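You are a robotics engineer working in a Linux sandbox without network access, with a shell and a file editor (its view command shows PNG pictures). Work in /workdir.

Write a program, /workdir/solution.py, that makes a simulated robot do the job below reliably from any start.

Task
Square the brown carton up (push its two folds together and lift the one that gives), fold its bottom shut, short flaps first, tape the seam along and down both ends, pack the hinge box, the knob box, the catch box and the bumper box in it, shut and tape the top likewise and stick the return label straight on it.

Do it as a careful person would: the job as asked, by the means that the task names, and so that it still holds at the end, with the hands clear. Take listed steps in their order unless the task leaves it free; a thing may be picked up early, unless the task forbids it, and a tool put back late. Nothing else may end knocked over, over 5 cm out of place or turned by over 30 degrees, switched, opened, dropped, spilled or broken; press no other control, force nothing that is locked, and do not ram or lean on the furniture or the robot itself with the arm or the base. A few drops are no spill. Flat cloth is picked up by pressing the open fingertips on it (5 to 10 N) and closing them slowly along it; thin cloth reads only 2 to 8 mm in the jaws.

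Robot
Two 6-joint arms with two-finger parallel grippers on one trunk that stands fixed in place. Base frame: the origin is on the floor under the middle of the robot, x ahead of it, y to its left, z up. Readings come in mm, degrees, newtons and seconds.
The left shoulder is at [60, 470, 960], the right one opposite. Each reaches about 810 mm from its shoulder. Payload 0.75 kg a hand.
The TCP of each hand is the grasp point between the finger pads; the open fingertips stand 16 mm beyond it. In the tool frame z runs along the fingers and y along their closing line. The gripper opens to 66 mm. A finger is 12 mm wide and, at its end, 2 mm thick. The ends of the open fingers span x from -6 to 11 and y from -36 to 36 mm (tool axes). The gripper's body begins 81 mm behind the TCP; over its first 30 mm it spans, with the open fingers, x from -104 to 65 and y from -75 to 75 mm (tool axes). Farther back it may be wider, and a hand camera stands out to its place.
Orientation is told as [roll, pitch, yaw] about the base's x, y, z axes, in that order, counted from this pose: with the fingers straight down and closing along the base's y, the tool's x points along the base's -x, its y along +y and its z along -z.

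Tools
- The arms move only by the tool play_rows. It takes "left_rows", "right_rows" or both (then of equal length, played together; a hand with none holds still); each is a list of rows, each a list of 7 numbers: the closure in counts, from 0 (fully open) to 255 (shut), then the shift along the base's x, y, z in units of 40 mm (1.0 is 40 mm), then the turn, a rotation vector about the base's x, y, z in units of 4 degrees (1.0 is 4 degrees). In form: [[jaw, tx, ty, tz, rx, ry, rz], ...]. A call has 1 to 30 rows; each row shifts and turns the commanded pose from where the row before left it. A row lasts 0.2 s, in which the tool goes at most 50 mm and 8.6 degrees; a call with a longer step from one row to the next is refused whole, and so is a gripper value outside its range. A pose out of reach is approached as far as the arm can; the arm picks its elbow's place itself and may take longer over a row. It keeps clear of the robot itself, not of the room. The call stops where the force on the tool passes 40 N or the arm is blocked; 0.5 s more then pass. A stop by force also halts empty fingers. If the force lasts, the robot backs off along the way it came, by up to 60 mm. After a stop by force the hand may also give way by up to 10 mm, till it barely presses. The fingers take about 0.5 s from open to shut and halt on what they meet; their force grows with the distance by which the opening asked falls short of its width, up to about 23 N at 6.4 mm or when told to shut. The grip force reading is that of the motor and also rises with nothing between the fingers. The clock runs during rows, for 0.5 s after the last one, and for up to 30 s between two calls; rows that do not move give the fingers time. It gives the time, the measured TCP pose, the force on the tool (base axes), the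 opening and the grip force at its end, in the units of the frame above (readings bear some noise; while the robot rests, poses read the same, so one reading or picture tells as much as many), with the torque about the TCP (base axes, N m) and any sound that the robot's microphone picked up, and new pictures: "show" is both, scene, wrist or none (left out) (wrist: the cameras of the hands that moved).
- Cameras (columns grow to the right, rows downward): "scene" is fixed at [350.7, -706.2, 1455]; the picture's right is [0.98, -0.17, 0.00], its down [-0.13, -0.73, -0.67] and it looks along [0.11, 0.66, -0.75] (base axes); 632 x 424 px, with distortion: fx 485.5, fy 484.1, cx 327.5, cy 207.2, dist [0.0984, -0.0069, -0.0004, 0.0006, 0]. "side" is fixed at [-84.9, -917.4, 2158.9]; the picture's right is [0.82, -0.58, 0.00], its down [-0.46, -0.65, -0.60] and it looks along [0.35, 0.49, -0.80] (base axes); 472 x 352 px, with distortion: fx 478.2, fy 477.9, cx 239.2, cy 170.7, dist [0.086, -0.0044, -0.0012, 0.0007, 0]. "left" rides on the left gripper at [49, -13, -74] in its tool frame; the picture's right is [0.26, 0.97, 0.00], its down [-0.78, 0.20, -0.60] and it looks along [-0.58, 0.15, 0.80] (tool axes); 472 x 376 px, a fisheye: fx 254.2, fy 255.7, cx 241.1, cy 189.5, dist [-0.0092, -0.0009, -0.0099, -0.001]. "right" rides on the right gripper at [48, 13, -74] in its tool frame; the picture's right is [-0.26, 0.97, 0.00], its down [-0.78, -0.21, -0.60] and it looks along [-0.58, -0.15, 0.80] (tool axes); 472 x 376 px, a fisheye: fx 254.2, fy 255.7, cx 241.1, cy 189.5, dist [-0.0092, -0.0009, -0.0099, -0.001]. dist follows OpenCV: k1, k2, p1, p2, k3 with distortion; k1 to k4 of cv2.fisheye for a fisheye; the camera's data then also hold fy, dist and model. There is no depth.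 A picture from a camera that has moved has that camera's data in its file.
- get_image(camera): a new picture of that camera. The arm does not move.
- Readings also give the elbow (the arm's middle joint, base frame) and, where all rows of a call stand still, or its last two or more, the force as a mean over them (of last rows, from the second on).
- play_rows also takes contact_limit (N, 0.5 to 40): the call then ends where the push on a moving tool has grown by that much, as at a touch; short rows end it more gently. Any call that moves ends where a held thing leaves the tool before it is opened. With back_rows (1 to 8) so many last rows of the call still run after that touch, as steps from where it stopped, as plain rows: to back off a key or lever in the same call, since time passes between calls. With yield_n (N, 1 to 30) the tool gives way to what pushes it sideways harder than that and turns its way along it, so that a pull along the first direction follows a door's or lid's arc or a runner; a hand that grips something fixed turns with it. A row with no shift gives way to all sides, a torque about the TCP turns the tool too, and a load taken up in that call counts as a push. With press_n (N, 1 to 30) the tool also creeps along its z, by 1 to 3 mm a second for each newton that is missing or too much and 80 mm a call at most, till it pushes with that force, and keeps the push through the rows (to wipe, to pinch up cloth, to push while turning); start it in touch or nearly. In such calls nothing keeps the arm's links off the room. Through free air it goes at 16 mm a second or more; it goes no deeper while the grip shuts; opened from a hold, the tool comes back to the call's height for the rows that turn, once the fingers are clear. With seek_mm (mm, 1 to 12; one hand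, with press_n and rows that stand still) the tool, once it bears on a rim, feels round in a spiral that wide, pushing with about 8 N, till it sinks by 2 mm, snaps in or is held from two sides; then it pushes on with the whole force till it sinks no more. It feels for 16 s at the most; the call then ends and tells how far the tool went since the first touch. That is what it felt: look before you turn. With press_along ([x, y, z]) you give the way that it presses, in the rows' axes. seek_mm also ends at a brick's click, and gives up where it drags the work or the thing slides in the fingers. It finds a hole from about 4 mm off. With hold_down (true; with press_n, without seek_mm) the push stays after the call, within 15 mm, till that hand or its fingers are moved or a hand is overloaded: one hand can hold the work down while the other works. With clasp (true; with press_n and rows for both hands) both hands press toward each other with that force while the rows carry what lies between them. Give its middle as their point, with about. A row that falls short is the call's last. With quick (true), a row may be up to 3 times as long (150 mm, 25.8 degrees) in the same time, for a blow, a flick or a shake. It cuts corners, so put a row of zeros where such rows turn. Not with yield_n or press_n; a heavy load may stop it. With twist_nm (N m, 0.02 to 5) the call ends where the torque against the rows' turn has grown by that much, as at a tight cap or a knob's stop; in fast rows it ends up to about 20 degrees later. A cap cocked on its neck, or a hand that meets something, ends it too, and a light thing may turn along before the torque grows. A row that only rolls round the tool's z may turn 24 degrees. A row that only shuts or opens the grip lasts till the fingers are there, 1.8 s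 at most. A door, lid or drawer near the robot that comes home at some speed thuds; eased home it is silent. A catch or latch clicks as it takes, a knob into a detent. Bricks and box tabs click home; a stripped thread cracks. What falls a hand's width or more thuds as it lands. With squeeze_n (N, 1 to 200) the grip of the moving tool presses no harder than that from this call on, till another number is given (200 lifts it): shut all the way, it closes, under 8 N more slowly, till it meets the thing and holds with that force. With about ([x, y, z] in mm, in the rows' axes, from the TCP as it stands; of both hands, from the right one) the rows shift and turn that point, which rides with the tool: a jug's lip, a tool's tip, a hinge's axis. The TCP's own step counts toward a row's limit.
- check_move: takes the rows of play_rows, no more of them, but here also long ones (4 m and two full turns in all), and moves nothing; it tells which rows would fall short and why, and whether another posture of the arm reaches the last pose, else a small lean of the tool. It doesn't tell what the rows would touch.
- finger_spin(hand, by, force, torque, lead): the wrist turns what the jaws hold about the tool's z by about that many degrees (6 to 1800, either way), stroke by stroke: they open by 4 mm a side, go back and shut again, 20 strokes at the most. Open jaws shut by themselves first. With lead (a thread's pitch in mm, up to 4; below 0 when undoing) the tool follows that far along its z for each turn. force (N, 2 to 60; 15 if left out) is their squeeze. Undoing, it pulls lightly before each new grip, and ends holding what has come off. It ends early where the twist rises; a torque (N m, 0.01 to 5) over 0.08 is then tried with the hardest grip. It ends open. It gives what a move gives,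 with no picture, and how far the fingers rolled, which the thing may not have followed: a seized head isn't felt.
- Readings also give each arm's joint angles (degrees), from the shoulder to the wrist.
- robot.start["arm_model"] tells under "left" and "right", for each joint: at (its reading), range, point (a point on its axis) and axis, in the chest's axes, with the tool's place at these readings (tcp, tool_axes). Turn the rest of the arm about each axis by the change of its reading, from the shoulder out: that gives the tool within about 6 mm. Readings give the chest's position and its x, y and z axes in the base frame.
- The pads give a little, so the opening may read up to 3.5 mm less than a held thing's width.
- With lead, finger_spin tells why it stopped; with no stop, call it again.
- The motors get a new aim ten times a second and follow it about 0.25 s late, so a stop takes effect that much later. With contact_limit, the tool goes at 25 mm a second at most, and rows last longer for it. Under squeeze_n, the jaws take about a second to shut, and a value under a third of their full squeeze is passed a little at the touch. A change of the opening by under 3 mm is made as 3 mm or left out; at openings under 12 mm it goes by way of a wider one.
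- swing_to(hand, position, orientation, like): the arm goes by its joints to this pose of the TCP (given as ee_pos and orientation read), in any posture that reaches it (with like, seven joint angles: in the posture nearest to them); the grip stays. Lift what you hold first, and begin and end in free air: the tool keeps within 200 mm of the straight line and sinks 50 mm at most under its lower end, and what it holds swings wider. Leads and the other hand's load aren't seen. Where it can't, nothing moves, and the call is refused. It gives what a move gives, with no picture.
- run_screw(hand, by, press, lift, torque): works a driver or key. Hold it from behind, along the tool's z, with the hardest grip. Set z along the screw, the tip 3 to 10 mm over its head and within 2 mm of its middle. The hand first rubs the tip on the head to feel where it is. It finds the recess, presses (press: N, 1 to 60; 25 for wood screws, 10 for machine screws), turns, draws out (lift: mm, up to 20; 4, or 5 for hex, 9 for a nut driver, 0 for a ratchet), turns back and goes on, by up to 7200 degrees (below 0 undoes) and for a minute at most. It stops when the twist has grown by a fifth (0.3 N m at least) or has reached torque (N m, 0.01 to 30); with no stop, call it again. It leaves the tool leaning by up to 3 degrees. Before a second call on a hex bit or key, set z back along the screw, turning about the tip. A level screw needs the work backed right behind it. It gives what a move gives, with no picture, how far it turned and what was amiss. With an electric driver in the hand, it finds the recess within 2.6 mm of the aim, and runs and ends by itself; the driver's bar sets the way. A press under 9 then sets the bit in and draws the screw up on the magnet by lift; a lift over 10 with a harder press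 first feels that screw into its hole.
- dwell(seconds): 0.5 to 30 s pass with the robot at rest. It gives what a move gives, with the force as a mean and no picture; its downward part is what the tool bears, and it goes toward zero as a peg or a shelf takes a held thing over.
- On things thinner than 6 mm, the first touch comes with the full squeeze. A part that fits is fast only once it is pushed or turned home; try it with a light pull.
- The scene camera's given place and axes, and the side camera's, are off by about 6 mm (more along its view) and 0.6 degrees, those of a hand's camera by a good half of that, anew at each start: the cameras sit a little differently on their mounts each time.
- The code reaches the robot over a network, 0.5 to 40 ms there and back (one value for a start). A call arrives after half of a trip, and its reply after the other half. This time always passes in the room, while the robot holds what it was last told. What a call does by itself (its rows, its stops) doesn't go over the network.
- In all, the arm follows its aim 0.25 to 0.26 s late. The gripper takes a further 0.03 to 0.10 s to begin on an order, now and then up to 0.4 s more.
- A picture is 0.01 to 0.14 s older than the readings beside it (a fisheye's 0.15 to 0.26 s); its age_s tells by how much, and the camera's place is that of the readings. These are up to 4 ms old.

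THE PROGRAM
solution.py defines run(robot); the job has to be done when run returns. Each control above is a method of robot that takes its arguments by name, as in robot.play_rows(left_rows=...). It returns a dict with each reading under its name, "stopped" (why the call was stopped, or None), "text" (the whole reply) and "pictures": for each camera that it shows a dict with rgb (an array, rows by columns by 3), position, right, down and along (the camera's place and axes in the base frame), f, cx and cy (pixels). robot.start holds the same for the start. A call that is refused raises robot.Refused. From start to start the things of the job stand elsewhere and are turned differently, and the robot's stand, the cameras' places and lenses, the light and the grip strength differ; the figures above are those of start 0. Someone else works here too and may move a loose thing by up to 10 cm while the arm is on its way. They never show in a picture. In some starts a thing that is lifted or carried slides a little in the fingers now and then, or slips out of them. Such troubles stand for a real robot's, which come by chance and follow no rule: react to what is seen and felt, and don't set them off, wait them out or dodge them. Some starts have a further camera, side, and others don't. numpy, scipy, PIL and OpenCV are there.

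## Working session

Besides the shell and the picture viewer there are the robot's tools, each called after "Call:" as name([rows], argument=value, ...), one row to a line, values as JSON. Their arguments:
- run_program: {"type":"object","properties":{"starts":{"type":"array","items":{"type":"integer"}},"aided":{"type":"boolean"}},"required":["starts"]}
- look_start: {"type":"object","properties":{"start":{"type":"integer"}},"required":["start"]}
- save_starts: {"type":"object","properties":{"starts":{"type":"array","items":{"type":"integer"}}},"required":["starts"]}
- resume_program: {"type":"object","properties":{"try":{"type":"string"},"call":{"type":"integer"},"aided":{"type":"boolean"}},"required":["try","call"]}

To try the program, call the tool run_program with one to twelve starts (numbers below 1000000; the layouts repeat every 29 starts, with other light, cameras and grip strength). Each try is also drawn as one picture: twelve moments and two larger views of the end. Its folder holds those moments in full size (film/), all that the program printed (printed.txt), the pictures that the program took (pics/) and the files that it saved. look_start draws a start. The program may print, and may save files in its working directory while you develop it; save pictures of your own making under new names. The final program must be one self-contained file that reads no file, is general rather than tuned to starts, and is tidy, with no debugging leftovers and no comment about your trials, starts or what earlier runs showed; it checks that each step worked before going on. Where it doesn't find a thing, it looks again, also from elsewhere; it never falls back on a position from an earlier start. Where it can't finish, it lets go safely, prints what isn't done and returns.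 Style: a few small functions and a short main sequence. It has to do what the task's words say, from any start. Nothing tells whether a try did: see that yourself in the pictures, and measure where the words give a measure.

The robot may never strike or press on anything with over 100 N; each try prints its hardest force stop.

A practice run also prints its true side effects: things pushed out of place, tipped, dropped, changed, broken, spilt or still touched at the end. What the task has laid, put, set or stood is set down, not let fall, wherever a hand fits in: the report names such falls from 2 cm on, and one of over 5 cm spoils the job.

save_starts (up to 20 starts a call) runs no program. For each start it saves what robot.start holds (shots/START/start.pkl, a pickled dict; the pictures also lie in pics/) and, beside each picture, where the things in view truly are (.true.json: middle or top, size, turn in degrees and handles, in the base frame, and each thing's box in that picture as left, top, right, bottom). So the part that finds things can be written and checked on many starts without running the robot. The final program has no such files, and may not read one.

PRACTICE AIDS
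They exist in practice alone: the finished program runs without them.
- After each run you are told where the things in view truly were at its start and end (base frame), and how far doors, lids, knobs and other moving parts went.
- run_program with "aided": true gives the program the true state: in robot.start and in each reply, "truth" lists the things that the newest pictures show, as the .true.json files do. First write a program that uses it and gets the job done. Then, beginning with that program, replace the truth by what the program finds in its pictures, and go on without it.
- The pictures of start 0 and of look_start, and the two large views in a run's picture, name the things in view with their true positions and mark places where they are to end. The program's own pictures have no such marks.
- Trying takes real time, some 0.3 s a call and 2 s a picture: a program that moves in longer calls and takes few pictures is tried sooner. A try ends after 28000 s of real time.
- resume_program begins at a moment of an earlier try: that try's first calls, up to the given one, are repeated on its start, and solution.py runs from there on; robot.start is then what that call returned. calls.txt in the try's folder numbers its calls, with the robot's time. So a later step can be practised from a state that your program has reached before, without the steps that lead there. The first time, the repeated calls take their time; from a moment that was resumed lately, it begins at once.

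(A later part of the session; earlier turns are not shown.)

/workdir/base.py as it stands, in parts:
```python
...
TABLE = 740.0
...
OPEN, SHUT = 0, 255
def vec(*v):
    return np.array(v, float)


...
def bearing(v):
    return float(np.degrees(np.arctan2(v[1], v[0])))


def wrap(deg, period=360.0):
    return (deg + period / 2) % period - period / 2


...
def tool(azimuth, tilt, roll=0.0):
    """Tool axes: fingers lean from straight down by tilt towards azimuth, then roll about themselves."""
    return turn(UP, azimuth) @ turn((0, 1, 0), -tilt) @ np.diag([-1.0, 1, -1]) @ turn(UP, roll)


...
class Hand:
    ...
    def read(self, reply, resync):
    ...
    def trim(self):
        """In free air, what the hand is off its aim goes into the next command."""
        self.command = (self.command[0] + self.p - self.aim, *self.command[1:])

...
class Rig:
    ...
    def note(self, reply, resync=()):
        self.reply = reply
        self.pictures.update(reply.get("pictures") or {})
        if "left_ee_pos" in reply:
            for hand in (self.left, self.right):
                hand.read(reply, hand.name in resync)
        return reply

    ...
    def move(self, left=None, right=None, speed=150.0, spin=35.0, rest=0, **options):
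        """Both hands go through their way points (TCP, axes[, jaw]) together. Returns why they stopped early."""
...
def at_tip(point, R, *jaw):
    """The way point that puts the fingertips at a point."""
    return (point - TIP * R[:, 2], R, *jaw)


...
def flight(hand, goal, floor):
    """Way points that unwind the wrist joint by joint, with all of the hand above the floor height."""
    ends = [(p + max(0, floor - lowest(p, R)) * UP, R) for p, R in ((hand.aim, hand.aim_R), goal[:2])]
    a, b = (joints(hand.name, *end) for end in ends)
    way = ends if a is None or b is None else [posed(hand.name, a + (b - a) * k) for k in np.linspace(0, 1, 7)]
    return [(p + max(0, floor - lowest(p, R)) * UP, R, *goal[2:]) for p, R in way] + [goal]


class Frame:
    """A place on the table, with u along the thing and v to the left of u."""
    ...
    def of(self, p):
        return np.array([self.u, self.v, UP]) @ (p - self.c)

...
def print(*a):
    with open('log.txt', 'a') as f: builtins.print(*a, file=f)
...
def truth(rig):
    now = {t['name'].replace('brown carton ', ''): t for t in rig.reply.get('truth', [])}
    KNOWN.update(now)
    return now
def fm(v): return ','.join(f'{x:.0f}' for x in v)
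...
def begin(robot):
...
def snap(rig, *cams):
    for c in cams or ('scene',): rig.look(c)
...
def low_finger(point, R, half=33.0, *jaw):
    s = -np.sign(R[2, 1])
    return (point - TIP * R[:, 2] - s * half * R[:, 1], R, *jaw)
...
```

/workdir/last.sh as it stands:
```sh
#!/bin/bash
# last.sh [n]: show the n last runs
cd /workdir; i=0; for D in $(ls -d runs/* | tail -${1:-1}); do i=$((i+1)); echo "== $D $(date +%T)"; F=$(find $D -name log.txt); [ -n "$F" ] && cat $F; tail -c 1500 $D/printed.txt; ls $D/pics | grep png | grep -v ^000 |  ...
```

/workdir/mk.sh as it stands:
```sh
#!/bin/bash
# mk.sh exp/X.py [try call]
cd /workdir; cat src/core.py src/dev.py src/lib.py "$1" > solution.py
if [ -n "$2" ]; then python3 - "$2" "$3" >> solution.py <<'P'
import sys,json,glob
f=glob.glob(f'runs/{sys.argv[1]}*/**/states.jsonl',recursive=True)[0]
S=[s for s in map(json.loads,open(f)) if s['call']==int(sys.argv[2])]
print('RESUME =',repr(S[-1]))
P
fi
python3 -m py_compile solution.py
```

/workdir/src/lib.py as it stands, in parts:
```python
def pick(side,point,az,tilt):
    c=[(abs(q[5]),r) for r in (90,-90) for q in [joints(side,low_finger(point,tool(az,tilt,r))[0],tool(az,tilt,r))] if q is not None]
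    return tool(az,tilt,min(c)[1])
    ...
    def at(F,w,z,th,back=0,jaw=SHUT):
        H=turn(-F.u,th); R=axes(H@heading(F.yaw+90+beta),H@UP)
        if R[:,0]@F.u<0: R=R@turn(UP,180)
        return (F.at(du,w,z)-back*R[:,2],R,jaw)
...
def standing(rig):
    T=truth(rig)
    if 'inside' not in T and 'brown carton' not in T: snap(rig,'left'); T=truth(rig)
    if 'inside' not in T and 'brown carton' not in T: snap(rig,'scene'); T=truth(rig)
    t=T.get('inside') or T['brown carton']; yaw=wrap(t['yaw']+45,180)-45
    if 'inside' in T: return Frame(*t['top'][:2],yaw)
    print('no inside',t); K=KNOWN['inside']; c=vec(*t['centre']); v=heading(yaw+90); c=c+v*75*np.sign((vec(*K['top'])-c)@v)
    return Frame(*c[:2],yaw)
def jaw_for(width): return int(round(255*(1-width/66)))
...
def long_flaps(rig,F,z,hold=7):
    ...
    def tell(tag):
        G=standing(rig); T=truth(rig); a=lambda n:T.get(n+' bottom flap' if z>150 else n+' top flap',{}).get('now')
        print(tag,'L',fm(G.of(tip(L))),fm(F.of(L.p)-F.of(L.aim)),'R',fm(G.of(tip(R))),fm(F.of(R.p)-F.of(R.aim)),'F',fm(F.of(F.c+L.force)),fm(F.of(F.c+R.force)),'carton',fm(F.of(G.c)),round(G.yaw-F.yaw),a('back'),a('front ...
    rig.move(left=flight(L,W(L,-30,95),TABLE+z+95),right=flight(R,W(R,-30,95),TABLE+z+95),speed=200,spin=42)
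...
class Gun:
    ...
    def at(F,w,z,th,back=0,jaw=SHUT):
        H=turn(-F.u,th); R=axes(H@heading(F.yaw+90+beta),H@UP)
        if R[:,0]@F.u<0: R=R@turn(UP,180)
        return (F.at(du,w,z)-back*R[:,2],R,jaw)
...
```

```bash
cd /workdir && cat >> src/lib.py <<'P'
def upright_frame(rig):
    for cam in (None,'scene','right','left'):
        if cam: snap(rig,cam)
        T=truth(rig)
        for a,b in (('left wall','right wall'),('left top flap','right top flap')):
            if a in T and b in T and max(abs(T[a]['now']),abs(T[b]['now']))<(2 if 'flap' in a else 200):
                a,b=vec(*T[a]['centre']),vec(*T[b]['centre']); return Frame(*((a+b)/2)[:2],wrap(bearing(b-a)+45,180)-45)
        if 'brown carton' in T and 'back wall' in T:
            a,b=vec(*T['brown carton']['centre']),vec(*T['back wall']['centre']); return Frame(*((a+b)/2)[:2],wrap(T['brown carton']['yaw']+45,180)-45)
P
cat > exp/h8.py <<'P'
def run(robot):
    rig=begin(robot); L,R=rig.left,rig.right
    F=upright_frame(rig); z=99; tilt=20; sg={L:-1,R:1}
    Rs={h:pick(h.name,F.at(sg[h]*110,0,z),F.yaw+90+90*sg[h],tilt) for h in (L,R)}
    W=lambda h,d,up,w=66: low_finger(F.at(sg[h]*(109-d),0,z+up),Rs[h],-w/2,jaw_for(w))
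    both=lambda ws: dict(left=[W(L,*w) for w in ws],right=[W(R,*w) for w in ws])
    def a(tag): T=truth(rig); print(tag,[T.get(n+' top flap',{}).get('now') for n in ('left','right')])
    rig.move(left=flight(L,W(L,-35,55),TABLE+z+100),right=flight(R,W(R,-35,55),TABLE+z+100),speed=200,spin=42); L.trim(); R.trim()
    for hold in (1,10,30,90):
        rig.move(**both([(-3,55),(16,52),(37,41),(48,20),(49,3),(45,-15)]),speed=70,show='scene'); a('held')
        while hold>0: rig.note(rig.robot.dwell(seconds=min(hold,30))); hold-=30
        rig.move(**both([(42,5),(22,38),(-10,60)]),speed=100,show='both'); a('off')
    rig.note(rig.robot.dwell(seconds=20)); snap(rig,'left'); a('later')
P
./mk.sh exp/h8.py 058 123
```

```text
(no output)
```

Call:
resume_program(try="058_start6", call=123, aided=true)

```text
start 6: the program ran to its end; ended at 431 s after 17 calls; force stops 0; side effects: none; picture: runs/059_start6/film.png
truly, at the start (base frame, mm): brown carton middle [493.0, -78.0, 742.0], turned -79.0 degrees; hinge box middle [391.0, 192.0, 755.0], turned 93.0 degrees; brown carton inside top [450.0, -86.0, 818.0], turned -79.0 degrees; knob box middle [530.0, 343.0, 760.0], turned -116.0 degrees; catch box middle [477.0, 127.0, 754.0], turned 36.0 degrees; bumper box middle [597.0, 144.0, 752.0], turned -108.0 degrees; return label middle [637.0, 261.0, 815.0], turned -75.0 degrees; brown carton front bottom flap middle [406.0, -94.0, 742.0], turned to 0.0 degrees (shut 90.0, open 0.0); brown carton left bottom flap middle [404.0, -59.0, 748.0], turned to 0.0 degrees (shut 90.0, open 0.0); brown carton back bottom flap middle [434.0, -242.0, 751.0], turned to 0.0 degrees (shut 90.0, open 0.0); label feeder middle [663.0, 268.0, 777.0],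 turned -75.0 degrees; brown carton right bottom flap middle [444.0, -275.0, 744.0], turned to -0.0 degrees (shut 90.0, open 0.0); brown carton left wall middle [487.0, -43.0, 748.0], turned to 2.0 degrees (shut 90.0, open 0.0); brown carton back wall middle [521.0, -225.0, 751.0], turned to 178.0 degrees (shut 90.0, open 0.0); brown carton right wall middle [528.0, -260.0, 744.0], turned to 2.0 degrees (shut 90.0, open 0.0); brown carton left top flap middle [570.0, -28.0, 748.0], turned to 0.0 degrees (shut 90.0, open 0.0)
truly, at the end (base frame, mm): brown carton middle [451.0, -39.0, 792.0], turned -52.0 degrees; hinge box middle [391.0, 192.0, 755.0], turned 93.0 degrees; knob box middle [530.0, 343.0, 760.0], turned -116.0 degrees; catch box middle [477.0, 127.0, 754.0], turned 36.0 degrees; bumper box middle [597.0, 144.0, 752.0], turned -108.0 degrees; return label middle [637.0, 261.0, 815.0], turned -75.0 degrees; brown carton right top flap middle [440.0, -151.0, 857.0], turned to 62.1 degrees (shut 90.0, open 0.0); brown carton left top flap middle [345.0, -28.0, 857.0], turned to 62.8 degrees (shut 90.0, open 0.0); brown carton left wall middle [323.0, -2.0, 792.0], turned to 87.5 degrees (shut 90.0, open 0.0); brown carton right wall middle [462.0, -177.0, 792.0], turned to 87.5 degrees (shut 90.0, open 0.0); brown carton back top flap middle [335.0, -139.0, 881.0], turned to 0.8 degrees (shut 90.0, open 0.0); brown carton front top flap middle [451.0, -39.0, 881.0], turned to 0.5 degrees (shut 90.0, open 0.0); brown carton left bottom flap middle [348.0, -31.0, 747.0], turned to 91.6 degrees (shut 90.0, open 0.0); brown carton back wall middle [334.0, -140.0, 792.0], turned to 92.5 degrees (shut 90.0, open 0.0); brown carton front bottom flap middle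 [421.0, -63.0, 742.0], turned to 90.0 degrees (shut 90.0, open 0.0); brown carton back bottom flap middle [364.0, -116.0, 742.0], turned to 90.0 degrees (shut 90.0, open 0.0)
truly, parts that move: brown carton front bottom flap turns from 90 (shut) to 0 (open) degrees: 0 at the start, 0 to 90.4 on the way, 90 at the end; brown carton left bottom flap turns from 90 (shut) to 0 (open) degrees: 0 at the start, 0 to 94.9 on the way, 91.6 at the end; brown carton back bottom flap turns from 90 (shut) to 0 (open) degrees: 0 at the start, 0 to 90.4 on the way, 90 at the end; brown carton right bottom flap turns from 90 (shut) to 0 (open) degrees: -0 at the start, -0 to 94.1 on the way, 90.9 at the end; brown carton left wall turns from 90 (shut) to 0 (open) degrees: 2 at the start, 2 to 87.7 on the way, 87.5 at the end; brown carton back wall turns from 90 (shut) to 0 (open) degrees: 178 at the start, 92.3 to 178 on the way, 92.5 at the end; brown carton right wall turns from 90 (shut) to 0 (open) degrees: 2 at the start, 2 to 87.7 on the way, 87.5 at the end; brown carton left top flap turns from 90 (shut) to 0 (open) degrees: 0 at the start, 0 to 105.2 on the way, 62.8 at the end
```

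```bash
cd /workdir && ./last.sh | cut -c1-220 | sed 's/lbf.*carton/ c/;s/Kbf.*carton/ c/'
```

```text
== runs/059_start6 21:27:36
held [97.4, 97.8]
off [52.4, 52.4]
held [97.7, 98.6]
off [59.4, 59.4]
held [99.0, 98.5]
off [61.7, 60.8]
held [98.3, 99.2]
off [62.8, 62.1]
later [62.8, 62.1]
163_right 163_scene 165_scene 167_left 167_right 167_scene 168_scene 170_left 170_right 170_scene 171_scene 174_left 174_right 174_scene 175_scene 182_left 182_right 182_scene 184_left 
```

```bash
cd /workdir && python3 - <<'P'
s=open('src/lib.py').read()
s=s.replace("G=standing(rig); T=truth(rig); a=lambda n:T.get(n+' bottom flap' if z>150 else n+' top flap',{}).get('now')","G=standing(rig) if z>150 else upright_frame(rig); T=truth(rig); a=lambda n:T.get(n+' bottom flap' if z>150 else n+' top flap',{}).get('now')")
s=s.replace("a('back'),a('front'),T.get","a('back'),a('front'),a('left'),a('right'),T.get")
open('src/lib.py','w').write(s)
P
cat > exp/h9.py <<'P'
def run(robot):
    rig=begin(robot); L,R=rig.left,rig.right
    F=upright_frame(rig); long_flaps(rig,F,103); snap(rig,'scene','left')
P
tail -3 runs/059_start6/calls.txt | cut -c1-100; ./mk.sh exp/h9.py 059 140
```

```text
138 410.0 s play_rows
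139 430.6 s dwell
140 430.6 s get_image
```

Call:
resume_program(try="059_start6", call=140, aided=true)

```text
start 6: the program ran to its end; ended at 448 s after 9 calls; force stops 0; side effects: none; picture: runs/060_start6/film.png
truly, at the start (base frame, mm): brown carton middle [493.0, -78.0, 742.0], turned -79.0 degrees; hinge box middle [391.0, 192.0, 755.0], turned 93.0 degrees; brown carton inside top [450.0, -86.0, 818.0], turned -79.0 degrees; knob box middle [530.0, 343.0, 760.0], turned -116.0 degrees; catch box middle [477.0, 127.0, 754.0], turned 36.0 degrees; bumper box middle [597.0, 144.0, 752.0], turned -108.0 degrees; return label middle [637.0, 261.0, 815.0], turned -75.0 degrees; brown carton front bottom flap middle [406.0, -94.0, 742.0], turned to 0.0 degrees (shut 90.0, open 0.0); brown carton left bottom flap middle [404.0, -59.0, 748.0], turned to 0.0 degrees (shut 90.0, open 0.0); brown carton back bottom flap middle [434.0, -242.0, 751.0], turned to 0.0 degrees (shut 90.0, open 0.0); label feeder middle [663.0, 268.0, 777.0], turned -75.0 degrees; brown carton right bottom flap middle [444.0, -275.0, 744.0], turned to -0.0 degrees (shut 90.0, open 0.0); brown carton left wall middle [487.0, -43.0, 748.0], turned to 2.0 degrees (shut 90.0, open 0.0); brown carton back wall middle [521.0, -225.0, 751.0], turned to 178.0 degrees (shut 90.0, open 0.0); brown carton right wall middle [528.0, -260.0, 744.0], turned to 2.0 degrees (shut 90.0, open 0.0); brown carton left top flap middle [570.0, -28.0, 748.0], turned to 0.0 degrees (shut 90.0, open 0.0)
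truly, at the end (base frame, mm): brown carton middle [486.0, -30.0, 792.0], turned -39.0 degrees; hinge box middle [391.0, 192.0, 755.0], turned 93.0 degrees; knob box middle [530.0, 343.0, 760.0], turned -116.0 degrees; catch box middle [477.0, 127.0, 754.0], turned 36.0 degrees; bumper box middle [597.0, 144.0, 752.0], turned -108.0 degrees; return label middle [637.0, 261.0, 815.0], turned -75.0 degrees; brown carton front top flap middle [489.0, -26.0, 881.0], turned to 1.1 degrees (shut 90.0, open 0.0); brown carton back top flap middle [398.0, -149.0, 890.0], turned to 0.9 degrees (shut 90.0, open 0.0); brown carton back wall middle [395.0, -153.0, 801.0], turned to 92.4 degrees (shut 90.0, open 0.0); brown carton left top flap middle [383.0, -39.0, 861.0], turned to 62.7 degrees (shut 90.0, open 0.0); brown carton back bottom flap middle [417.0, -126.0, 748.0], turned to 89.9 degrees (shut 90.0, open 0.0); brown carton right top flap middle [503.0, -138.0, 861.0], turned to 61.9 degrees (shut 90.0, open 0.0); brown carton left wall middle [353.0, -22.0, 797.0], turned to 87.6 degrees (shut 90.0, open 0.0); brown carton right wall middle [528.0, -161.0, 797.0], turned to 87.6 degrees (shut 90.0, open 0.0); label feeder middle [663.0, 268.0, 777.0], turned -75.0 degrees; leaflet middle [845.0, -61.0, 873.0], turned -104.0 degrees
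truly, parts that move: brown carton front bottom flap turns from 90 (shut) to 0 (open) degrees: 0 at the start, 0 to 90 on the way, 90 at the end; brown carton left bottom flap turns from 90 (shut) to 0 (open) degrees: 0 at the start, 0 to 91.7 on the way, 91.5 at the end; brown carton back bottom flap turns from 90 (shut) to 0 (open) degrees: 0 at the start, 0 to 90.3 on the way, 89.9 at the end; brown carton right bottom flap turns from 90 (shut) to 0 (open) degrees: -0 at the start, -0 to 90.9 on the way, 90.7 at the end; brown carton left wall turns from 90 (shut) to 0 (open) degrees: 2 at the start, 2 to 87.7 on the way, 87.6 at the end; brown carton back wall turns from 90 (shut) to 0 (open) degrees: 178 at the start, 92.3 to 178 on the way, 92.4 at the end; brown carton right wall turns from 90 (shut) to 0 (open) degrees: 2 at the start, 2 to 87.7 on the way, 87.6 at the end; brown carton left top flap turns from 90 (shut) to 0 (open) degrees: 0 at the start, 0 to 105.2 on the way, 62.7 at the end
```

```bash
cd /workdir && ./last.sh | cut -c1-220 | sed 's/lbf.*carton/ c/;s/Kbf.*carton/ c/'
```

```text
== runs/060_start6 21:33:46
near L 3,83,98 2,53,-2 R -46,-63,154 5,-4,-3 F -11,8,-1 3,-14,2 carton 27,37,0 20 1.0 1.0 62.7 62.0 84
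swap L -1,77,163 1,4,-2 R -34,-84,102 -1,-0,2 F 11,4,-2 1,-5,2 carton 17,8,0 11 0.9 1.0 62.7 62.0 90
45 L -3,72,165 4,50,4 R -33,-87,100 -1,-0,1 F 9,9,2 1,-9,1 carton 18,10,0 9 0.9 1.1 62.7 62.0 92
55 L -2,70,167 5,57,6 R -31,-87,99 -1,-1,-1 F 8,11,3 2,-9,-0 carton 18,10,0 8 0.9 1.2 62.7 62.0 93
65 L -2,68,169 7,66,8 R -30,-88,99 -1,-1,-1 F 7,13,3 1,-11,1 carton 18,10,0 7 0.9 1.2 62.7 62.0 94
75 L -2,67,171 9,75,10 R -31,-89,99 -1,-1,-1 F 5,13,4 2,-11,1 carton 19,10,0 7 0.9 1.2 62.7 62.0 95
  #149 STOP stopped in row 17 (left hand): the arm was blocked
189_left 
```

```bash
cd /workdir && cat > exp/h10.py <<'P'
def run(robot):
    rig=begin(robot); L,R=rig.left,rig.right
    F=upright_frame(rig); z=99; tilt=20; sg={L:-1,R:1}
    def a(tag): T=truth(rig); print(tag,[T.get(n+' top flap',{}).get('now') for n in ('left','right','back','front')],fm(F.of(F.c+R.force)))
    for deep in ([(38,-38,58)],[(35,-45,50)],[(35,-45,50),(31,-47,43)]):
        F=upright_frame(rig)
        Rs={h:pick(h.name,F.at(sg[h]*110,0,z),F.yaw+90+90*sg[h],tilt) for h in (L,R)}
        W=lambda h,d,up,w=66: low_finger(F.at(sg[h]*(109-d),0,z+up),Rs[h],-w/2,jaw_for(w))
        both=lambda ws: dict(left=[W(L,*w) for w in ws],right=[W(R,*w) for w in ws])
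        rig.move(left=flight(L,W(L,-10,60),TABLE+z+100),right=flight(R,W(R,-10,60),TABLE+z+100),speed=200,spin=42); L.trim(); R.trim()
        rig.move(**both([(16,52),(37,41),(48,20),(49,3),(45,-15),(40,-35,62)]+deep),speed=70,show='wrist'); a('held')
        rig.note(rig.robot.dwell(seconds=15))
        rig.move(**both([(38,-35),(42,-15),(42,5),(22,38),(-10,60)]),speed=100,show='wrist'); a('off')
        Rs={L:tool(F.yaw-45,45),R:tool(F.yaw+90,42)}; s2={L:1,R:-1}
        V=lambda h,d,up: at_tip(F.at(0,s2[h]*(76-d),103+up),Rs[h],SHUT)
        b2=lambda l,r: dict(left=[V(L,*w) for w in l],right=[V(R,*w) for w in r])
        rig.move(left=flight(L,V(L,-30,95),TABLE+198),right=flight(R,V(R,-30,95),TABLE+198),speed=200,spin=42)
        rig.move(**b2([(-25,-3)],[(-20,62)]),speed=100); L.trim(); R.trim()
        rig.move(**b2([(-4,-3),(22,-3)],[(-4,62),(16,61)]),speed=50,rest=4,show='both'); a('push')
        ok=truth(rig).get('back top flap',{}).get('now',0)>9
        rig.move(**b2([(-25,-3),(-30,95)],[(-20,62),(-30,95)]),speed=100,show='wrist'); a('free')
        if ok: break
P
./mk.sh exp/h10.py 059 140
```

```text
(no output)
```

Call:
resume_program(try="059_start6", call=140, aided=true)

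```text
start 6: the program ran to its end; ended at 502 s after 17 calls; force stops 0; side effects: none; picture: runs/061_start6/film.png
truly, at the start (base frame, mm): brown carton middle [493.0, -78.0, 742.0], turned -79.0 degrees; hinge box middle [391.0, 192.0, 755.0], turned 93.0 degrees; brown carton inside top [450.0, -86.0, 818.0], turned -79.0 degrees; knob box middle [530.0, 343.0, 760.0], turned -116.0 degrees; catch box middle [477.0, 127.0, 754.0], turned 36.0 degrees; bumper box middle [597.0, 144.0, 752.0], turned -108.0 degrees; return label middle [637.0, 261.0, 815.0], turned -75.0 degrees; brown carton front bottom flap middle [406.0, -94.0, 742.0], turned to 0.0 degrees (shut 90.0, open 0.0); brown carton left bottom flap middle [404.0, -59.0, 748.0], turned to 0.0 degrees (shut 90.0, open 0.0); brown carton back bottom flap middle [434.0, -242.0, 751.0], turned to 0.0 degrees (shut 90.0, open 0.0); label feeder middle [663.0, 268.0, 777.0], turned -75.0 degrees; brown carton right bottom flap middle [444.0, -275.0, 744.0], turned to -0.0 degrees (shut 90.0, open 0.0); brown carton left wall middle [487.0, -43.0, 748.0], turned to 2.0 degrees (shut 90.0, open 0.0); brown carton back wall middle [521.0, -225.0, 751.0], turned to 178.0 degrees (shut 90.0, open 0.0); brown carton right wall middle [528.0, -260.0, 744.0], turned to 2.0 degrees (shut 90.0, open 0.0); brown carton left top flap middle [570.0, -28.0, 748.0], turned to 0.0 degrees (shut 90.0, open 0.0)
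truly, at the end (base frame, mm): brown carton middle [454.0, -33.0, 792.0], turned -29.0 degrees; hinge box middle [391.0, 192.0, 755.0], turned 93.0 degrees; knob box middle [530.0, 343.0, 760.0], turned -116.0 degrees; catch box middle [477.0, 127.0, 754.0], turned 36.0 degrees; bumper box middle [597.0, 144.0, 752.0], turned -108.0 degrees; return label middle [637.0, 261.0, 815.0], turned -75.0 degrees; brown carton front top flap middle [453.0, -34.0, 881.0], turned to 1.4 degrees (shut 90.0, open 0.0); brown carton right top flap middle [482.0, -139.0, 844.0], turned to 83.1 degrees (shut 90.0, open 0.0); brown carton left top flap middle [355.0, -64.0, 844.0], turned to 83.1 degrees (shut 90.0, open 0.0); brown carton back top flap middle [384.0, -169.0, 881.0], turned to 1.3 degrees (shut 90.0, open 0.0); brown carton right wall middle [516.0, -156.0, 792.0], turned to 87.8 degrees (shut 90.0, open 0.0); brown carton left wall middle [321.0, -47.0, 792.0], turned to 87.8 degrees (shut 90.0, open 0.0); brown carton back wall middle [383.0, -170.0, 792.0], turned to 92.2 degrees (shut 90.0, open 0.0); brown carton right bottom flap middle [482.0, -139.0, 746.0], turned to 90.6 degrees (shut 90.0, open 0.0); brown carton front bottom flap middle [435.0, -67.0, 742.0], turned to 90.0 degrees (shut 90.0, open 0.0); brown carton left bottom flap middle [355.0, -65.0, 747.0], turned to 91.3 degrees (shut 90.0, open 0.0)
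truly, parts that move: brown carton front bottom flap turns from 90 (shut) to 0 (open) degrees: 0 at the start, 0 to 90 on the way, 90 at the end; brown carton left bottom flap turns from 90 (shut) to 0 (open) degrees: 0 at the start, 0 to 91.6 on the way, 91.3 at the end; brown carton back bottom flap turns from 90 (shut) to 0 (open) degrees: 0 at the start, 0 to 90 on the way, 90 at the end; brown carton right bottom flap turns from 90 (shut) to 0 (open) degrees: -0 at the start, -0 to 90.8 on the way, 90.6 at the end; brown carton left wall turns from 90 (shut) to 0 (open) degrees: 2 at the start, 2 to 87.8 on the way, 87.8 at the end; brown carton back wall turns from 90 (shut) to 0 (open) degrees: 178 at the start, 92.2 to 178 on the way, 92.2 at the end; brown carton right wall turns from 90 (shut) to 0 (open) degrees: 2 at the start, 2 to 87.8 on the way, 87.8 at the end; brown carton left top flap turns from 90 (shut) to 0 (open) degrees: 0 at the start, 0 to 137.7 on the way, 83.1 at the end
```

```bash
cd /workdir && ./last.sh | cut -c1-220 | sed 's/lbf.*carton/ c/;s/Kbf.*carton/ c/'
```

```text
== runs/061_start6 21:39:32
held [125.6, 127.9, None, None] 0,0,6
off [78.0, 78.3, 0.8, 0.5] 0,-3,-1
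push [77.9, 78.2, 1.5, 1.5] 4,-11,2
free [77.9, 78.2, 1.2, 1.2] 0,1,-4
held [135.3, 136.8, None, None] -0,-0,5
off [83.2, 83.1, 0.9, 1.0] -4,-8,-1
push [83.2, 83.2, 5.7, 4.9] 2,-12,0
free [83.1, 83.1, 1.3, 1.4] -0,1,-4
  #157 right hand out of reach, approached as far as the arm can row 15 (row 15: the arm is stretched; short by 5.0 mm and 1.0 degrees)
  FATAL ['row 15 (row 15: the arm is stretched; short by 5.0 mm and 1.0 degrees)'] [44.2, 36.0, 0.0, 65.0, 32.7, 54.0, -62.0] [25.7, 54.6, 0.0, 22.6, 17.6, 108.2, -28.9]
190_left 192_left 192_right 194_left 194_right 198_left 198_right 198_scene 199_left 199_right 201_left 201_right 204_left 204_right 207_left 207_right 207_scene 208_left 208_right 
```

```bash
cd /workdir && cat src/core.py
```

```text
import time

import cv2
import numpy as np
from scipy.optimize import least_squares
from scipy.spatial.transform import Rotation

TABLE = 740.0
UP = np.array([0.0, 0.0, 1.0])
SIDES = ("left", "right")
SHOULDER = {"left": np.array([60.0, 470.0, 960.0]), "right": np.array([60.0, -470.0, 960.0])}
TIP = 16.0
OPEN, SHUT = 0, 255


def vec(*v):
    return np.array(v, float)


def unit(v):
    return np.asarray(v, float) / np.linalg.norm(v)


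def heading(deg):
    return vec(np.cos(np.radians(deg)), np.sin(np.radians(deg)), 0)


def bearing(v):
    return float(np.degrees(np.arctan2(v[1], v[0])))


def wrap(deg, period=360.0):
    return (deg + period / 2) % period - period / 2


def turn(axis, deg):
    return Rotation.from_rotvec(unit(axis) * np.radians(deg)).as_matrix()


def rotvec(R):
    return Rotation.from_matrix(R).as_rotvec(degrees=True)


def tool(azimuth, tilt, roll=0.0):
    """Tool axes: fingers lean from straight down by tilt towards azimuth, then roll about themselves."""
    return turn(UP, azimuth) @ turn((0, 1, 0), -tilt) @ np.diag([-1.0, 1, -1]) @ turn(UP, roll)


def joints(side, p, R):
    """Waist, shoulder, elbow, forearm roll, wrist bend and wrist roll for a TCP pose; None if too far."""
    w = p - 200 * R[:, 2] - SHOULDER[side]
    r, d = np.hypot(w[0], w[1]), np.linalg.norm(w)
    if d >= 605.5 or d < 60:
        return None
    upper = np.degrees(np.arctan2(r, w[2]) - np.arccos((305.9 ** 2 + d * d - 300.0 ** 2) / (2 * 305.9 * d)))
    fore = upper + 180 - np.degrees(np.arccos((305.9 ** 2 + 300.0 ** 2 - d * d) / (2 * 305.9 * 300)))
    M = tool(bearing(w), 180 - fore).T @ R
    a, b, c = Rotation.from_matrix(M).as_euler("ZYZ", degrees=True)
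    return vec(bearing(w), upper - 11.3, fore - upper + 11.3, a, b, c)


class Hand:
    def __init__(self, name):
        self.name, self.jaw, self.drift = name, OPEN, np.zeros(3)

    def read(self, reply, resync):
        self.p = vec(*reply[self.name + "_ee_pos"])
        self.R = Rotation.from_euler("xyz", reply[self.name + "_orientation"], degrees=True).as_matrix() @ tool(0, 0)
        self.force = vec(*reply[self.name + "_contact_force"])
        self.width = reply[self.name + "_gripper_width"]
        if resync:
            self.aim, self.aim_R, self.drift = self.p, self.R, np.zeros(3)
            self.command = self.lead(self.p, self.R, self.jaw)

    def trim(self):
        """In free air, what the hand is off its aim goes into the next command."""
        self.command = (self.command[0] + self.p - self.aim, *self.command[1:])

    def lead(self, p, R, jaw):
        """Makes the pose the hand's aim, and gives the command that allows for the joints' sag and friction."""
        before, q = joints(self.name, self.aim, self.aim_R), joints(self.name, p, R)
        self.aim, self.aim_R, self.jaw = p, R, jaw
        if before is None or q is None:
            return p, R, jaw
        self.drift = np.clip(self.drift + (q - before)[:3] / 0.15, -1, 1)
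        load = 6.6 * np.sin(np.radians(q[1] + 11.3)) + 4.0 * np.sin(np.radians(q[1] + q[2]))
        q[:3] += vec(0.1, 0.28 + 0.06 * load, 0.42) * self.drift - vec(0, 0.25 + 0.11 * load, 0.45)
        return (*posed(self.name, q), jaw)


def between(a, b, share):
    return a[0] + share * (b[0] - a[0]), Rotation.from_rotvec(share * rotvec(b[1] @ a[1].T), degrees=True).as_matrix() @ a[1], b[2]


def rows_needed(side, a, b, length, angle):
    """Rows from one pose to another within a step's length and angle, and within what shoulder and elbow do with ease."""
    n = max(np.linalg.norm(b[0] - a[0]) / length, np.linalg.norm(rotvec(b[1] @ a[1].T)) / angle)
    qa, qb = joints(side, *a[:2]), joints(side, *b[:2])
    return n if qa is None or qb is None else max(n, abs(qb[1] - qa[1]) / np.interp(qb[1], (25, 55), (7, 4)), abs(qb[2] - qa[2]) / 9)


def split(poses, goals, length, angle):
    """Steps, the same number for every hand, from the poses to the goals."""
    n = max(1, int(np.ceil(max(rows_needed(h.name, poses[h], goals[h], length, angle) for h in goals))))
    return [{h: between(poses[h], goals[h], k / n) for h in goals} for k in range(1, n + 1)]


class Rig:
    """The two arms, with the commanded poses kept track of."""

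    def __init__(self, robot):
        self.robot = robot
        self.left, self.right = Hand("left"), Hand("right")
        self.pictures = {}
        self.note(robot.start, SIDES)

    def note(self, reply, resync=()):
        self.reply = reply
        self.pictures.update(reply.get("pictures") or {})
        if "left_ee_pos" in reply:
            for hand in (self.left, self.right):
                hand.read(reply, hand.name in resync)
        return reply

    def look(self, camera):
        return self.note(self.robot.get_image(camera=camera))["pictures"][camera]

    def move(self, left=None, right=None, speed=150.0, spin=35.0, rest=0, **options):
        """Both hands go through their way points (TCP, axes[, jaw]) together. Returns why they stopped early."""
        paths = {h: ([w] if isinstance(w, tuple) else w) for h, w in ((self.left, left), (self.right, right)) if w}
        steps = [{h: h.command for h in paths}]
        for i in range(max(map(len, paths.values()))):
            goals = {h: (*path[min(i, len(path) - 1)], h.jaw)[:3] for h, path in paths.items()}
            for step in split({h: (h.aim, h.aim_R) for h in paths}, goals, 0.2 * speed, 0.2 * spin):
                steps += split(steps[-1], {h: h.lead(*step[h]) for h in paths}, 49.0, 8.4)
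        steps += steps[-1:] * rest
        for first in range(0, len(steps) - 1, 30):
            part, rows = steps[first:first + 31], {}
            for h in paths:
                rows[h.name + "_rows"] = [[int(b[h][2]), *map(float, (b[h][0] - a[h][0]) / 40),
                                           *map(float, rotvec(b[h][1] @ a[h][1].T) / 4)] for a, b in zip(part, part[1:])]
                h.command = part[-1][h]
            reply = self.robot.play_rows(**rows, **options)
            stop = reply["stopped"] or ("out of reach" if "out of reach" in reply["text"] else None)
            self.note(reply, SIDES if stop else ())
            if stop:
                return stop
        return None

    def go(self, hand, path, **options):
        return self.move(**{hand.name: path}, **options)

    def settle(self, hand, p, R, within=2.0, tries=3):
        """Shifts the aim until the hand is read at the pose."""
        for _ in range(tries):
            miss, twist = p - hand.p, rotvec(R @ hand.R.T)
            if np.linalg.norm(miss) < within and np.linalg.norm(twist) < within / 2:
                break
            self.go(hand, (hand.aim + np.clip(miss, -15, 15),
                           Rotation.from_rotvec(np.clip(twist, -5, 5), degrees=True).as_matrix() @ hand.aim_R))

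    def shift(self, hand, by, **options):
        return self.go(hand, (hand.aim + by, hand.aim_R), **options)

    def grip(self, hand, jaw, **options):
        return self.go(hand, (hand.aim, hand.aim_R, jaw), rest=2, **options)

    def swing(self, hand, p, R):
        angles = Rotation.from_matrix(R @ tool(0, 0).T).as_euler("xyz", degrees=True)
        self.note(self.robot.swing_to(hand=hand.name, position=p.tolist(), orientation=angles.tolist()))
        hand.aim, hand.aim_R, hand.command = p, R, (p, R, hand.jaw)


def at_tip(point, R, *jaw):
    """The way point that puts the fingertips at a point."""
    return (point - TIP * R[:, 2], R, *jaw)


def posed(side, q):
    """The TCP pose for these joint angles."""
    h, upper, fore = heading(q[0]), np.radians(q[1] + 11.3), np.radians(q[1] + q[2])
    wrist = SHOULDER[side] + 305.9 * (np.sin(upper) * h + np.cos(upper) * UP) + 300 * (np.sin(fore) * h + np.cos(fore) * UP)
    R = tool(q[0], 180 - q[1] - q[2]) @ Rotation.from_euler("ZYZ", q[3:], degrees=True).as_matrix()
    return wrist + 200 * R[:, 2], R


def axes(z, y):
    z = unit(z)
    y = unit(y - (y @ z) * z)
    return np.column_stack([np.cross(y, z), y, z])


def slack(side, p, R):
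    """Degrees that the tightest joint has left at a pose; negative where the pose can't be had."""
    q = joints(side, p, R)
    return -99.0 if q is None else min(*(q[1:] - (-99, 2, -175, 8, -175)), *((70, 178, 175, 126, 175) - q[1:]))


def ease(side, path):
    """The least slack along a path; negative where the wrist would have to flip."""
    least = min(slack(side, *w[:2]) for w in path)
    if least > 0 and np.abs(np.diff([joints(side, *w[:2]) for w in path], axis=0)).max(initial=0) > 170:
        return -1.0
    return least


HULL = np.array([(x, y, z) for z in (-81, -125) for x, y in ((-104, 22), (-104, -22), (65, 0), (25, 75), (25, -75), (-25, 75), (-25, -75))]
                + [(0, 36, TIP), (0, -36, TIP)], float)


def lowest(p, R):
    return p[2] + (HULL @ R[2]).min()


def flight(hand, goal, floor):
    """Way points that unwind the wrist joint by joint, with all of the hand above the floor height."""
    ends = [(p + max(0, floor - lowest(p, R)) * UP, R) for p, R in ((hand.aim, hand.aim_R), goal[:2])]
    a, b = (joints(hand.name, *end) for end in ends)
    way = ends if a is None or b is None else [posed(hand.name, a + (b - a) * k) for k in np.linspace(0, 1, 7)]
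    return [(p + max(0, floor - lowest(p, R)) * UP, R, *goal[2:]) for p, R in way] + [goal]


class Frame:
    """A place on the table, with u along the thing and v to the left of u."""

    def __init__(self, x, y, yaw):
        self.c, self.yaw, self.u, self.v = vec(x, y, TABLE), yaw, heading(yaw), heading(yaw + 90)

    def at(self, s, w, z):
        return self.c + s * self.u + w * self.v + z * UP

    def of(self, p):
        return np.array([self.u, self.v, UP]) @ (p - self.c)
```

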